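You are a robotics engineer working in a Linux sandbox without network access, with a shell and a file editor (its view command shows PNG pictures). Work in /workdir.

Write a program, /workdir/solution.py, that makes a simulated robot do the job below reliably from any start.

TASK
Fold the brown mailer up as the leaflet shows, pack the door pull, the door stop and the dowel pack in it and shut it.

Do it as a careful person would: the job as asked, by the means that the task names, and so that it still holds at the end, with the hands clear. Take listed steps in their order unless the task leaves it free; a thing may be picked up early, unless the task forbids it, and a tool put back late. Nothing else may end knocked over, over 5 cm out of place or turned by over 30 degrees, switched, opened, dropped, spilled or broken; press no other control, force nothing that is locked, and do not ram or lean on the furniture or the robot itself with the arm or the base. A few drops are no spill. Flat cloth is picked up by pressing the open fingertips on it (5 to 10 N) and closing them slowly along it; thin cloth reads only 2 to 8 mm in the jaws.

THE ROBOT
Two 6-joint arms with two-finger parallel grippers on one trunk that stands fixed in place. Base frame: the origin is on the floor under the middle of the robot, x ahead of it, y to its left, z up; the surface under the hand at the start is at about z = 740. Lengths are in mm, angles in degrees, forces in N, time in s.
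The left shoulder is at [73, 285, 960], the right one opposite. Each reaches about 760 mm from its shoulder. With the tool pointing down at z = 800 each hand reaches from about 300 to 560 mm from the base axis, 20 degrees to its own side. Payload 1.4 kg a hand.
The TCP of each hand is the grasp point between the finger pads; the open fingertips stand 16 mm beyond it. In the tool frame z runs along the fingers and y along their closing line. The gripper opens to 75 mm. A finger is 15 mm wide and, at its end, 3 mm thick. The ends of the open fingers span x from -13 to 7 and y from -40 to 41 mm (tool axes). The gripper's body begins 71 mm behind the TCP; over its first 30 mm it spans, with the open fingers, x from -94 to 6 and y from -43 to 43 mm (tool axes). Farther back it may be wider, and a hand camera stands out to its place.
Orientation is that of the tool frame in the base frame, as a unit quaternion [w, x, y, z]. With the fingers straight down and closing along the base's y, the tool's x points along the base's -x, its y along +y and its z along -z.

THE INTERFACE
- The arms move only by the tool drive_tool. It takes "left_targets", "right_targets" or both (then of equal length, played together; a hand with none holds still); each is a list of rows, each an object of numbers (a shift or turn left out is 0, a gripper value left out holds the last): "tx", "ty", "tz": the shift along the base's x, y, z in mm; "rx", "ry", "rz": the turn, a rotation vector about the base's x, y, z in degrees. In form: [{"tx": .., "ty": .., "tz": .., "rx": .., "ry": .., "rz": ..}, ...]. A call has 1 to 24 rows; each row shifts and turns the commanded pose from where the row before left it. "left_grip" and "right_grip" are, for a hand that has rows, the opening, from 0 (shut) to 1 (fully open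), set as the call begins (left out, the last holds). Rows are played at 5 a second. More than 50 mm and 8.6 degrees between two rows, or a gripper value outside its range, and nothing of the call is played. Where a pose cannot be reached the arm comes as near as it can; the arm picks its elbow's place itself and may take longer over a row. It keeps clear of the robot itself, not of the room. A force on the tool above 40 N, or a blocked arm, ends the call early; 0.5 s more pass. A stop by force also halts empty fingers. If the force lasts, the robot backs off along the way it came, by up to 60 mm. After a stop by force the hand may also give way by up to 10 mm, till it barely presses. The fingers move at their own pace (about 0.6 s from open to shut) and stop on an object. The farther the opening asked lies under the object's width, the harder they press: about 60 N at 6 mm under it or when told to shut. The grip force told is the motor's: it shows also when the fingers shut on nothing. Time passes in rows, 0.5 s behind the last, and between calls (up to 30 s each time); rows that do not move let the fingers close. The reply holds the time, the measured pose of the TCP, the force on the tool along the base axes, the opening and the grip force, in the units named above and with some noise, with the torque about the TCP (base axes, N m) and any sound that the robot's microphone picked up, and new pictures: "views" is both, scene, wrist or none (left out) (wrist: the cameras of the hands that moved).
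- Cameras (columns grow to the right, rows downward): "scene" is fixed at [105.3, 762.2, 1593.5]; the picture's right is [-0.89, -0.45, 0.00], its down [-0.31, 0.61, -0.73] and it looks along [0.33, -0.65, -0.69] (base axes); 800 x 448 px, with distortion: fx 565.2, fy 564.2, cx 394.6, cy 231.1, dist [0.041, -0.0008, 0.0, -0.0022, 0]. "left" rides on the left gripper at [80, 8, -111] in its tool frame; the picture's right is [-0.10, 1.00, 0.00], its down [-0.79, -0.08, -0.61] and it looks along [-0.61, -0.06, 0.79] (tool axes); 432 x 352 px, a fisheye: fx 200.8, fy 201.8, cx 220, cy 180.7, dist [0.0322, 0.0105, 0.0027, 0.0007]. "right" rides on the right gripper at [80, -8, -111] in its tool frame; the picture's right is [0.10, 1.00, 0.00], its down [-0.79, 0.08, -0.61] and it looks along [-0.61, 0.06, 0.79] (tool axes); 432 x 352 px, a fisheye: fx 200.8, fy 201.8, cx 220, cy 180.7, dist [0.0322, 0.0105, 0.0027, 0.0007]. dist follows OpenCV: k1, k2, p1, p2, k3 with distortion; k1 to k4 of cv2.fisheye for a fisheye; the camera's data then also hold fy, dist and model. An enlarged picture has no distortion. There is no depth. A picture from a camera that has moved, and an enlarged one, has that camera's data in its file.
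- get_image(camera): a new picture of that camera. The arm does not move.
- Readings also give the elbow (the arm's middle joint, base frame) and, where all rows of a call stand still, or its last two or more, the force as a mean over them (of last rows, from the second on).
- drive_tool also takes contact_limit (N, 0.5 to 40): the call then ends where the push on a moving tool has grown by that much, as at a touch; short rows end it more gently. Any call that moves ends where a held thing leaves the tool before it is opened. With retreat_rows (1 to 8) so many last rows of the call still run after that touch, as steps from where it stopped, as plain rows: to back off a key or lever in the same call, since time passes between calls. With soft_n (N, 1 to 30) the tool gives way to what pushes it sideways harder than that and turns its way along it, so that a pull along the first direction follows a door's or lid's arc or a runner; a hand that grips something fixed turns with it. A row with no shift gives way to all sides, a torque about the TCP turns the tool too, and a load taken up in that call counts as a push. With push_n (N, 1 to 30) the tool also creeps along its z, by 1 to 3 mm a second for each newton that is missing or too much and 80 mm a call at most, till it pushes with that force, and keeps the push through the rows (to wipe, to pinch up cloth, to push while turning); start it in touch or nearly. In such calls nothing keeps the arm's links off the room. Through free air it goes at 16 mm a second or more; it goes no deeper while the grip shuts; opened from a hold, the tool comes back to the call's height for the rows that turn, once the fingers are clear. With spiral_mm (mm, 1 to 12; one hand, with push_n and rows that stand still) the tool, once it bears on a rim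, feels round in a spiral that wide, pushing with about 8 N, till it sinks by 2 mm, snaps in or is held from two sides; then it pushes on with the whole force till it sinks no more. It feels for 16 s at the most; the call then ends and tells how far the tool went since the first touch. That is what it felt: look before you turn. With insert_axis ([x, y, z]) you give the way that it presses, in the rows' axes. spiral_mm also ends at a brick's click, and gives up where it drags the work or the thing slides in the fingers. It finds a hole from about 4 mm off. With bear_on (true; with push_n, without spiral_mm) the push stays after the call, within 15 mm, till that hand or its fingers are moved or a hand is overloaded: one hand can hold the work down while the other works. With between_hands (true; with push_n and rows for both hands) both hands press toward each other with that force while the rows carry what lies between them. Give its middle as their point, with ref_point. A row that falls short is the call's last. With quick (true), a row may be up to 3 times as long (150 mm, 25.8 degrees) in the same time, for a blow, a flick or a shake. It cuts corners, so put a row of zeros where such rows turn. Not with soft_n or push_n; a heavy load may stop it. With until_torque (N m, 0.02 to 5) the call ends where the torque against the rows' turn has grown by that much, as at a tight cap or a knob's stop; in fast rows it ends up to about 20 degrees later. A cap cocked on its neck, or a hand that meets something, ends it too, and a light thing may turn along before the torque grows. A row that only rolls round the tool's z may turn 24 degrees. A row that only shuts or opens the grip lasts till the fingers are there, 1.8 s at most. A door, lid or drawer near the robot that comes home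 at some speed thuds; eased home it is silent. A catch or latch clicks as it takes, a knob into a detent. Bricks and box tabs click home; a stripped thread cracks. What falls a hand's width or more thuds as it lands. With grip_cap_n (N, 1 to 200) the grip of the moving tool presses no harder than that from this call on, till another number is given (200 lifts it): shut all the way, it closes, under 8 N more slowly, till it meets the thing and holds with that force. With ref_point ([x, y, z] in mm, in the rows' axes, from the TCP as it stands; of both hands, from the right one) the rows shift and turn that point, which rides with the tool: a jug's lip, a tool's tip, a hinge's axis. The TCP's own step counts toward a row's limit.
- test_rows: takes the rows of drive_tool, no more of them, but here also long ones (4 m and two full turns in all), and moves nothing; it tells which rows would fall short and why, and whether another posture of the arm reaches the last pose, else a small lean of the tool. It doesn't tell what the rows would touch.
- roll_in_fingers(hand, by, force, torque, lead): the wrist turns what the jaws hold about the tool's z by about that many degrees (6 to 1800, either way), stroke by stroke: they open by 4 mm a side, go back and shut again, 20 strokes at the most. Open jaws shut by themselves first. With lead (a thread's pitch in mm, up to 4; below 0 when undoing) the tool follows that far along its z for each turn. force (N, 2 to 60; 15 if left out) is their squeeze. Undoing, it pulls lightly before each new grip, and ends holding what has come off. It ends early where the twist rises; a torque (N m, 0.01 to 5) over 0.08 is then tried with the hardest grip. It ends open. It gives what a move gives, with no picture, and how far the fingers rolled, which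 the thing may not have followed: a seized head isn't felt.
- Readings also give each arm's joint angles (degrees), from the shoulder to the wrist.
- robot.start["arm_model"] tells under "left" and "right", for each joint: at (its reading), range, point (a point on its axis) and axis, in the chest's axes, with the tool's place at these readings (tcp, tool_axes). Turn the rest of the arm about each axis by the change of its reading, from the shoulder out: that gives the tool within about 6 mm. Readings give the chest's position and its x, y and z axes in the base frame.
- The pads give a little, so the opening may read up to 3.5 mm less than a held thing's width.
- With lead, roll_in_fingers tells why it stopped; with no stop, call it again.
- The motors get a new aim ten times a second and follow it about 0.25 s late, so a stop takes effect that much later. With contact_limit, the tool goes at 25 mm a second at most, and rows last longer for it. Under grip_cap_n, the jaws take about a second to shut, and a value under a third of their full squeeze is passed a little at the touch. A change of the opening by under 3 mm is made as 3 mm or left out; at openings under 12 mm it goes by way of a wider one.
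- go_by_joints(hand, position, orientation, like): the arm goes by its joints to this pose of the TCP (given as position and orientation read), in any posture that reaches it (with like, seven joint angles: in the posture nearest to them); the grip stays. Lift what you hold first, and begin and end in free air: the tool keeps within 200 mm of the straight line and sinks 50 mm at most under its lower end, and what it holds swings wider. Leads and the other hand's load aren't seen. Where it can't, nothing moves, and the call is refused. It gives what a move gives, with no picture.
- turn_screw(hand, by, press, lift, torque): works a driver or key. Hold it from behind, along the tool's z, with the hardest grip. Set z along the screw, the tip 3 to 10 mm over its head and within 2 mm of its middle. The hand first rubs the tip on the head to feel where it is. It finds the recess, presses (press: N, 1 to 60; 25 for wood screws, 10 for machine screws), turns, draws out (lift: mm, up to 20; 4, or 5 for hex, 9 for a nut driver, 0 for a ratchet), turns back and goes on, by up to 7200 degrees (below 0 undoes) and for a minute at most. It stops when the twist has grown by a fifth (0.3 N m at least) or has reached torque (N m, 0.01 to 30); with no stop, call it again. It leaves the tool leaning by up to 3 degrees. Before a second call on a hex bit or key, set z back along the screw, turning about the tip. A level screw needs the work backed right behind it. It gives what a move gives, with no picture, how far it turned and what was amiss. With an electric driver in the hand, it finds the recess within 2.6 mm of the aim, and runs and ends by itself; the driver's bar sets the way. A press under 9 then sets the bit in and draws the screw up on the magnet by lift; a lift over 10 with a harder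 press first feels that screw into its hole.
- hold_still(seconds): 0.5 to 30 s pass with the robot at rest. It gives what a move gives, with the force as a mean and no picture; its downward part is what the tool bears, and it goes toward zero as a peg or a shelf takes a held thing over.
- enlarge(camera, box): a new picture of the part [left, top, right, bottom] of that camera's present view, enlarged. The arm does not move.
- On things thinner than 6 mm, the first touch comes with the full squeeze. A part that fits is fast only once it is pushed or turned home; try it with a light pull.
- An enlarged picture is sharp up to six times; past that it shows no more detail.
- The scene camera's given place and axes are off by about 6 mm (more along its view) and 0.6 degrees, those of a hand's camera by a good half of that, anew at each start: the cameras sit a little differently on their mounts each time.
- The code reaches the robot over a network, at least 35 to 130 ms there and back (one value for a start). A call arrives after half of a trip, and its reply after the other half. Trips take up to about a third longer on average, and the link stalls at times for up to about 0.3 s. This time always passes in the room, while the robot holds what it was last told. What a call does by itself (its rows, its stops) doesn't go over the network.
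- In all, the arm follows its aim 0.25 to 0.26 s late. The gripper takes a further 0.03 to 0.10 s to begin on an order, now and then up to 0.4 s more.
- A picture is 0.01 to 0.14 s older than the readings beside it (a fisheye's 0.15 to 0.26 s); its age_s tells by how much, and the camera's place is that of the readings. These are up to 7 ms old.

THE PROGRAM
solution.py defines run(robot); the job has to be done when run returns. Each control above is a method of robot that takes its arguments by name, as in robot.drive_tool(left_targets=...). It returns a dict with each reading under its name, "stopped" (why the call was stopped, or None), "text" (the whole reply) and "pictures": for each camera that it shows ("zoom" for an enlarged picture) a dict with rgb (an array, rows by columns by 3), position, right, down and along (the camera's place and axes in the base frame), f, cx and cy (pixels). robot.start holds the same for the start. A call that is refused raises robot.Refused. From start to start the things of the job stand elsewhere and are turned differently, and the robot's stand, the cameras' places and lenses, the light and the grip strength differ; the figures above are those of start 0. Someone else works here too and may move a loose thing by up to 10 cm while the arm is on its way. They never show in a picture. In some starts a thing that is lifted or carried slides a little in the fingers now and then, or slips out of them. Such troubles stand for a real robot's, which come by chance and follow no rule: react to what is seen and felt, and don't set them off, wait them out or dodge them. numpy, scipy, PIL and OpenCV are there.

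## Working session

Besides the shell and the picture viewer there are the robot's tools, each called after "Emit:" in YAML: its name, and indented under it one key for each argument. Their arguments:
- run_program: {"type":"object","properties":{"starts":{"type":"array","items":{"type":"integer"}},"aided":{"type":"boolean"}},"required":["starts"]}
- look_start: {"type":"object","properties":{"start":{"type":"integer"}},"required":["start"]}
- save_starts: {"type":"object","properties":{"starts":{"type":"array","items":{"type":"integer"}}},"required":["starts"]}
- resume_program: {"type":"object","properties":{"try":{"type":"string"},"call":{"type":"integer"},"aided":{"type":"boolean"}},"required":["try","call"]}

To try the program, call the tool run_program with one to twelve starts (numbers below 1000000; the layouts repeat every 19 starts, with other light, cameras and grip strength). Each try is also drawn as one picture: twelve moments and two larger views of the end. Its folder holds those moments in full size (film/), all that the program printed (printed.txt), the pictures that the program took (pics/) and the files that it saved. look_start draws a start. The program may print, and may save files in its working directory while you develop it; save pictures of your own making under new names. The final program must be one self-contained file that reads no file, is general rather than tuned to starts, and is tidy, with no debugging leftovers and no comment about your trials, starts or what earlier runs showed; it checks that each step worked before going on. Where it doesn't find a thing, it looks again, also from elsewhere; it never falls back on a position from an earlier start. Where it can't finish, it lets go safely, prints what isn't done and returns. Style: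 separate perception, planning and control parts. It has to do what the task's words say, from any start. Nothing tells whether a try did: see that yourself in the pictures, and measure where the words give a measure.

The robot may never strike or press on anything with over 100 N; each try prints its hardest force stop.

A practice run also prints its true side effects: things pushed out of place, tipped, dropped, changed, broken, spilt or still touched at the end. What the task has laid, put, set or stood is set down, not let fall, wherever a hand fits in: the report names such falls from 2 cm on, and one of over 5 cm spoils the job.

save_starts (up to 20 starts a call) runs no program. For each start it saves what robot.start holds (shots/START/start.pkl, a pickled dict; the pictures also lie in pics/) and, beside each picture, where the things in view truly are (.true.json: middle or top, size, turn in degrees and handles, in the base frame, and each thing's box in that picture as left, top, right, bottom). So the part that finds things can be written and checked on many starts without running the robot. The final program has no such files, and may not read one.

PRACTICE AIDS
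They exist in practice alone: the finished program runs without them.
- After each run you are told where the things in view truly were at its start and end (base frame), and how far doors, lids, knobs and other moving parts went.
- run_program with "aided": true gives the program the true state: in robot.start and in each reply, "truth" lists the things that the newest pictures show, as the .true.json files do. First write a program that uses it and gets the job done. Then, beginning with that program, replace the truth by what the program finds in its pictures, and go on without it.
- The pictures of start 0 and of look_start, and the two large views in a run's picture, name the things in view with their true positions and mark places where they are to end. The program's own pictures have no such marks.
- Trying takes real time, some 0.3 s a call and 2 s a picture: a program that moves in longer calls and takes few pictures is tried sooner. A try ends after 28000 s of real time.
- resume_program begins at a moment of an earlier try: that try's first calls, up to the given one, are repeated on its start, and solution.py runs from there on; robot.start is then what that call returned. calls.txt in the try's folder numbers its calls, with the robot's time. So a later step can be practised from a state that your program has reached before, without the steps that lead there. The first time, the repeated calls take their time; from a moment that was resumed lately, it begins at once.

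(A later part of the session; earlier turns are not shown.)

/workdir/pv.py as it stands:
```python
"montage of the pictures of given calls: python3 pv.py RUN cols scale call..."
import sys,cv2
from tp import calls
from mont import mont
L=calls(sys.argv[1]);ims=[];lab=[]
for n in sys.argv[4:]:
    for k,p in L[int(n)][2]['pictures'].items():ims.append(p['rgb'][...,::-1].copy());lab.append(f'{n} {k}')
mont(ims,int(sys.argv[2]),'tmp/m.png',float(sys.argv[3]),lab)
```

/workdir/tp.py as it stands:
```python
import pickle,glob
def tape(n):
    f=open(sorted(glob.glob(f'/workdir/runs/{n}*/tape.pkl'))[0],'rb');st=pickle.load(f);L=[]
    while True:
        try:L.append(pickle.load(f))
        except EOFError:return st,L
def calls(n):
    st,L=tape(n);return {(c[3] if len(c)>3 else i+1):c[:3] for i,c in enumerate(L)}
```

```bash
cd /workdir; sed -n '/^class MailerFit/,/^def find_wares/p' f/perception.py | head -330
```

```text
class MailerFit:
    """A mailer fitted to some views; doubts tell how far each fold may be from the guess, shift how far its place."""
    CAMERA_SPREAD = [0.35, 0.35, 0.5, 0.12, 0.12, 0.06]

    def __init__(self, guess, views, doubts, shift=12):
        self.guess, self.taken = guess, views
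        self.names = sorted(doubts, key=lambda name: list(PANELS).index(name.split('+')[-1]))
        self.spread = np.r_[shift / 4, shift / 4, shift / 12, [doubts[name] / 4 for name in self.names],
                            self.CAMERA_SPREAD * len(views)]
        self.change, self.centre, self.lead = np.zeros(len(self.spread)), np.zeros(len(self.spread)), {}
        self.refine(16, 10, 6)
        for _ in range(2):
            box, views = self.state(self.change)
            areas = [Areas(box, view) for view in views]
            jumps = [self.scan(3 + i, doubts[name], views, areas) for i, name in enumerate(self.names)]
            self.refine(8, 5, 3)
            if max(jumps, default=0) < 8:
                break
        self.box, self.views = self.state(self.change)
        edges, areas = Edges(self.box, self.views[-1]), Areas(self.box, self.views[-1])
        self.quality = min(edges.found(self.box), 2 * areas.found(self.box) - 1)
        self.support = edges.support(self.box) + areas.support(self.box)

    def state(self, change):
        cameras = change[3 + len(self.names):].reshape(-1, 6)
        return varied(self.guess, self.names, change), [view.moved(c) for view, c in zip(self.taken, cameras)]

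    def scan(self, index, doubt, views, areas):
        """Try a fold over its whole range, by areas and, where those leave it open, by edges; gives how far it went."""
        name, before = self.names[index - 3], self.change[index]

        @lru_cache(None)
        def rough(angle):
            self.change[index] = angle
            box = varied(self.guess, self.names, self.change)
            sunk = max(0, TABLE - 4 - min(face[:, 2].min() for face in box.faces()))
            return sum(a.support(box) for a in areas) - sunk - 4 * np.log(1 + (angle / doubt) ** 2), box

        @lru_cache(None)
        def worth(angle):
            value, box = rough(angle)
            return value + sum(Edges(box, view).support(box) for view in views)

        low, high = (-30, 30) if '+' in name else np.array([-66, 140]) - self.guess.folds[name]
        angles = sorted(np.arange(low, high, 2.5 if name.endswith(('back', 'lid')) else 5), key=lambda a: -rough(a)[0])
        rivals = [angle for angle in angles[:40 if doubt >= 15 else 5] if rough(angle)[0] > rough(before)[0] - 40]
        best = max([before, *rivals], key=worth)
        others = [angle for angle in angles if abs(angle - best) > 22]
        self.lead[name] = worth(best) - max(worth(angle) for angle in others if angle in [others[0], *rivals])
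        self.change[index] = best
        self.centre[index] = best * (abs(best) > doubt / 2)
        return abs(best - before)

    def refine(self, *reaches):
        """Draw the mailer's edges onto those in the views, sought so many pixels away."""
        for reach in reaches:
            box, views = self.state(self.change)
            edges = [Edges(box, view) for view in views]
            found = [e.search(box, reach) for e in edges]
            targets = [e.pixels(box) + f[0][:, None] * e.normal for e, f in zip(edges, found)]
            weight = np.concatenate([f[1] * np.where(e.free, 1, 0.35) for e, f in zip(edges, found)])
            if weight.sum() < 12:
                return

            def misfit(step):
                moved, cameras = self.state(self.change + step)
                return np.concatenate([((view.project(moved.carried(e.panel, e.points)) - target) * e.normal).sum(1)
                                       for view, e, target in zip(cameras, edges, targets)])

            for _ in range(2):
                self.change += robust_step(misfit, self.spread, self.change - self.centre, weight, 0.4 + reach / 4)[0]


def search_mailer(guess, view, reach=170):
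    """Rough pose of a mailer that has been moved: where its shape covers most card and its surroundings least."""
    chance = np.random.default_rng(0)
    body = guess.local(chance.permutation(guess.cloud())[:200])
    ring = guess.local(chance.permutation(guess.carried(RIM_PANEL, RIM_POINT + 18 * RIM_OUT))[:500])
    shifts = table_grid((-reach, reach + 1), (-reach, reach + 1), 10, 0).reshape(-1, 1, 3)
    best = None
    for spin in range(-40, 41, 4):
        box = guess.at(guess.x, guess.y, guess.yaw + spin)
        around = box.point(ring)[np.isinf(box.cast(view.place, box.point(ring))[0])]
        covered, surrounded = (view.sample(view.card, view.project(points + shifts)).mean(1)
                               for points in (box.point(body), around))
        score = covered - surrounded
        if best is None or score.max() > best[0]:
            best = score.max(), box.at(*(box.origin + shifts[score.argmax(), 0])[:2], box.yaw)
    return best[1]


def fit_mailer(guess, views, doubts, shift):
    """The best fit to the newest view: near the guess and with the older views if that is good, else farther off."""
    view, flat = views[-1], guess.cloud()[:, 2].max() < TABLE + 40
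    fit = MailerFit(guess, views, doubts, shift)
    for search in (lambda: search_mailer(guess, view), lambda: fit.box,
                   lambda: search_blank(view).folded(guess.folds) if flat else guess):
        if fit.quality < 0.82:
            other = MailerFit(search(), [view], doubts, 25)
            fit = other if other.support > fit.support + 15 else fit
    return fit


class TableMap:
    """The extent of the table, and the tall things that stand on it."""
    STEP = 5

    def __init__(self, views, blank):
        self.grid = table_grid((60, 1100), (-850, 850), self.STEP)
        votes, count = np.zeros((2, *self.grid.shape[:2]))
        middle = np.linalg.norm(self.grid - blank.origin, axis=-1) < 600
        for view in views:
            pixels = view.project(self.grid)
            seen = view.shows(pixels)
            bare = (np.abs(view.sample(view.redness, pixels)) < 0.055) & (view.sample(view.yellowness, pixels) < 0.11)
            light = view.sample(view.brightness, pixels)
            bare &= seen & (light > np.median(light[bare & seen & middle]) - 0.5)
            votes, count = votes + bare, count + seen
        bare = cv2.medianBlur((votes > 0.45 * count).view(np.uint8), 3)
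        card = cv2.dilate((panel_at(blank.local(self.grid)) >= 0).view(np.uint8), np.ones((5, 5), np.uint8)) > 0
        parts = label(cv2.morphologyEx(bare * ~card, cv2.MORPH_OPEN, np.ones((7, 7), np.uint8)))[0]
        beside = np.unique(parts[distance_transform_edt(~card) < 4])
        cells = self.grid[np.isin(parts, beside[beside > 0])]
        self.frame = min((Placed(0, 0, yaw) for yaw in np.arange(-9, 9, 0.5)), key=lambda f: self.area(f, cells))
        self.low, self.high = np.percentile(self.frame.local(cells)[:, :2], [0.3, 99.7], axis=0)
        other = (bare == 0) & ~card & (self.inset(self.grid) > 30)
        other = cv2.morphologyEx(other.view(np.uint8), cv2.MORPH_CLOSE, np.ones((3, 3), np.uint8))
        parts = label(cv2.morphologyEx(other, cv2.MORPH_OPEN, np.ones((3, 3), np.uint8)))[0]
        large = np.flatnonzero(np.bincount(parts.ravel())[1:] * self.STEP ** 2 > 25000) + 1
        self.tall = binary_fill_holes(np.isin(parts, large))
        self.clear, self.bare = (distance_transform_edt(free) * self.STEP for free in (~self.tall, parts == 0))

    @staticmethod
    def area(frame, cells):
        return np.diff(np.percentile(frame.local(cells)[:, :2], [0.3, 99.7], axis=0), axis=0).prod()

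    def inset(self, points):
        """How far points lie within the table's edges."""
        local = self.frame.local(points)[..., :2]
        return np.minimum(local - self.low, self.high - local).min(-1)

    def read(self, chart, points):
        cells = (points - self.grid[0, 0])[..., :2] / self.STEP
        return map_coordinates(chart, np.moveaxis(cells, -1, 0), order=1, mode='nearest')

    def clearance(self, points):
        """How far points lie from the foot of anything tall."""
        return self.read(self.clear, points)

    def elbow_room(self, points):
        """How far points lie from anything that lay on the table, other than the mailer."""
        return self.read(self.bare, points)

    def cloud(self):
        rim = self.tall & (distance_transform_edt(self.tall) < 1.5)
        return (self.grid[rim][::2] + np.arange(0, 281, 14)[:, None, None] * UP).reshape(-1, 3)


def likeness(view, name, grid, seen):
    """Which cells of a level grid differ in colour from the table around them as a ware does."""
    pixels, window, contrast = view.project(grid), 2 * int(60 / pitch(grid)) + 1, []
    for image in (view.redness, view.yellowness):
        values = view.sample(image, pixels)
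        levels = np.clip(128.5 + 250 * np.where(seen, values, np.median(values[seen])), 0, 255).astype(np.uint8)
        contrast.append(values - (cv2.medianBlur(levels, window) - 128.0) / 250)
    ratio = (contrast[0] + 1j * contrast[1]) / complex(*WARES[name]['tint'])
    return (ratio.real > 0.5) & (ratio.real < 2) & (np.abs(ratio.imag) < 0.7 * ratio.real) & seen


def silhouette(thing, eye, grid):
    """Which cells of a level grid the faces of a thing cover, seen from an eye."""
    shape, step = np.zeros(grid.shape[:2], np.uint8), pitch(grid)
    for face in thing.faces():
        face = eye + (face - eye) * ((eye[2] - grid[0, 0, 2]) / np.maximum(eye[2] - face[:, 2], 20))[:, None]
        cv2.fillPoly(shape, [np.round(16 * (face - grid[0, 0])[:, 1::-1] / step).astype(np.int32)], 1, shift=4)
    return shape > 0


def moments(points):
    """Middle of some points, and the heading of their length."""
    return points.mean(0), heading(np.linalg.eigh(np.cov(points[:, :2].T))[1][:, 1])


def match_ware(ware, eye, grid, patch, seen):
    """Shift and turn a ware till its silhouette lies like a patch of a grid; also gives how well they agree."""
    middle, length = moments(grid[patch])
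    for _ in range(4):
        shape = silhouette(ware, eye, grid) & seen
        if shape.sum() < 30:
            return 0, ware
        centre, axis = moments(grid[shape])
        ware = ware.at(*(ware.origin + middle - centre)[:2], ware.yaw + wrap(length - axis, 180), ware.origin[2])
    shape = silhouette(ware, eye, grid) & seen
    return (shape & patch).sum() / (shape | patch).sum(), ware


def patches(view, name, grid, seen):
    """The patches of a level grid that have about the colour and the size of a ware."""
    alike = likeness(view, name, grid, seen).view(np.uint8)
    parts = label(cv2.morphologyEx(alike, cv2.MORPH_CLOSE, np.ones((3, 3), np.uint8)))[0]
    areas = np.bincount(parts.ravel()) * pitch(grid) ** 2
    return [binary_fill_holes(parts == i) & seen for i in range(1, len(areas)) if 600 < areas[i] < 12000]


def sight_ware(view, name, grid, box, table):
    """For each patch in a view that could be a ware on the table, how well it matches and how the ware would lie."""
    off_card = distance_transform_edt(~silhouette(box, view.place, grid)) * pitch(grid)
    seen = view.shows(view.project(grid)) & (off_card > 6) & (table.clearance(grid) > 6) & (table.inset(grid) > -30)
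    sightings = []
    for patch in patches(view, name, grid, seen) if seen.any() else []:
        (middle, length), matches = moments(grid[patch]), []
        for lie, end in product(WARES[name]['lies'], (0, 180)):
            score, ware = match_ware(Ware(name, *middle[:2], length + end, lie), view.place, grid, patch, seen)
            shape = silhouette(ware, view.place, grid)
            visible = min(1, 1.2 * (shape & seen).sum() / max(shape.sum(), 1))
            matches.append((score * visible * (0.96 if lie else 1), ware))
        sightings.append(max(matches, key=lambda match: match[0]))
    return [sighting for sighting in sightings if sighting[0] > 0.62]


def find_wares(views, name, box, table, near=None):
```

```bash
cd /workdir; sed -n '/^class Edges/,/^class MailerFit/p' f/perception.py; python3 pv.py 091_start19 3 1 531 535 541 545; cp tmp/m.png tmp/m1.png;  python3 pv.py 091_start32 3 1 463 467
```

```text
class Edges:
    """The edges of a mailer that a view should show: against the background, or against a panel lit otherwise."""

    def __init__(self, box, view):
        rots = box.stacked[0][RIM_PANEL]
        points, outward = box.carried(RIM_PANEL, RIM_POINT), np.einsum('nij,nj->ni', rots, RIM_OUT)
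        face, rays = rots[:, :, 2], points - view.place
        distance, along = np.linalg.norm(rays, axis=1), np.cross(face, outward)
        side = np.cross(along, rays) / distance[:, None]
        keep = np.linalg.norm(side, axis=1) > 0.25
        side *= (np.sign((side * outward).sum(1)) / (np.linalg.norm(side, axis=1) + 1e-9))[:, None]
        pixels, normal = view.across(points, along, side)
        keep &= view.shows(pixels)
        before = box.cast(view.place, points[keep] - 1.5 * side[keep])[0]
        behind, neighbour = box.cast(view.place, points[keep] + 4 * side[keep])
        alike = (box.stacked[0][neighbour, :, 2] * face[keep]).sum(1) > cos(28)
        free = np.isinf(behind)
        plain = (before > distance[keep] - 9) & (behind > distance[keep] - 14) & (free | ~alike)
        chosen = np.flatnonzero(keep)[plain]
        thick = np.sign((side * face).sum(1))[chosen] * CARD / 2
        self.view, self.free, self.panel, self.normal = view, free[plain], RIM_PANEL[chosen], normal[chosen]
        self.points = RIM_POINT[chosen] + np.outer(thick, UP)

    def pixels(self, box):
        return self.view.project(box.carried(self.panel, self.points))

    def response(self, box, offsets, half):
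        """How much like its edge the picture looks at these offsets from each point, in steps of twice half."""
        view = self.view
        line = self.pixels(box)[:, None] + offsets[:, None] * self.normal[:, None]
        inner, outer = line - half * self.normal[:, None], line + half * self.normal[:, None]
        colour = view.sample(view.yellowness, inner) - view.sample(view.yellowness, outer)
        shade = np.abs(view.sample(view.detail, inner) - view.sample(view.detail, outer))
        against = np.maximum(colour, 0) / 0.08 * (1 + np.minimum(2 * shade, 0.3))
        return np.where(self.free[:, None], against, shade / 0.09) * view.shows(inner) * view.shows(outer)

    def search(self, box, reach):
        """The offset in pixels to the nearest clear edge from each point, and how clear that edge is."""
        offsets = np.arange(-reach, reach + 0.1, 0.5)
        response = np.sqrt(self.response(box, offsets, 1.25))
        found, strength = peaks(response * np.exp(-0.5 * (offsets / (1.3 * reach)) ** 2))
        return offsets[0] + 0.5 * found, np.clip(2.5 * strength - 1.25, 0, 1)

    def found(self, box):
        """The part of the outline that is where it should be."""
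        there = self.response(box, np.array([-1.0, 0, 1]), 1.5).max(1) > 0.6
        return there[self.free].sum() / max(self.free.sum(), 25)

    def support(self, box):
        """Edges that are there, less those that are missing."""
        pixels = self.pixels(box)
        outer = np.minimum(self.response(box, np.array([-1.25, 1.25]), 2.5).max(1), 1)
        inner = np.minimum(self.view.sample(self.view.sharpness, pixels) / 0.045, 1)
        worth = np.where(self.free, np.maximum(1.7 * outer - 0.7, inner - 0.7), 1.6 * inner - 0.6)
        crowd = cKDTree(pixels).query_ball_point(pixels, 3, return_length=True)
        return (worth / crowd).sum()


class Areas:
    """Rays through a view, to tell whether a mailer covers the card in it, each panel with an even brightness."""
    STEP = 5

    def __init__(self, box, view):
        rows, columns = (index[::self.STEP, ::self.STEP].ravel() for index in np.indices(view.hidden.shape))
        rays, middle = view.rays(np.c_[columns, rows]), box.point((0, 50, 80)) - view.place
        keep = ~view.hidden[rows, columns] & (np.linalg.norm(np.cross(rays, middle), axis=1) < 330)
        self.eye, self.rays, self.known = view.place, rays[keep].astype(np.float32), {}
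        self.card, self.light = (image[rows, columns][keep] for image in (view.card, view.brightness))
        self.pixels = np.c_[columns, rows][keep]

    def depth(self, number, rot, shift):
        key = number, rot.tobytes(), shift.tobytes()
            start, ways = np.float32((self.eye - shift) @ rot), self.rays @ np.float32(rot)
            distance = -start[2] / (ways[:, 2] + 1e-9)
            hit = (panel_at(start + distance[:, None] * ways) == number) & (distance > 0)
            self.known[key] = np.where(hit, distance, np.inf)

    def labels(self, box):
        """The number of the panel that each ray meets first, or one more than the last for none."""
        depths = [self.depth(number, *frame) for number, frame in enumerate(box.frames.values())]
        return np.argmin([*depths, np.full(len(self.rays), 1e4, np.float32)], 0)

    def support(self, box):
        labels, weight = self.labels(box), np.maximum(self.card, 0)
        counts, sums = np.bincount(labels, weight), np.bincount(labels, weight * self.light)
        uneven = weight @ self.light ** 2 - (sums ** 2 / (counts + 1e-6)).sum()
        return self.card[labels < len(PANELS)].sum() / 2 - 0.7 * uneven

    def found(self, box):
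        """How well the mailer covers the card on it and right around it."""
        on = self.labels(box) < len(PANELS)
        near = cKDTree(self.pixels[on]).query(self.pixels)[0] < 3.1 * self.STEP
        return (self.card[on] > -0.5).sum() / max(on.sum() + (self.card[near & ~on] > 0.5).sum(), 60)


def varied(box, names, change):
    """The mailer shifted, turned and with folds changed; a name may join several folds with '+'."""
    folds = dict(box.folds)
    for joined, angle in zip(names, change[3:]):
        for name in joined.split('+'):
            folds[name] += angle
    return Mailer(box.x + change[0], box.y + change[1], box.yaw + change[2], folds)


class MailerFit:
```

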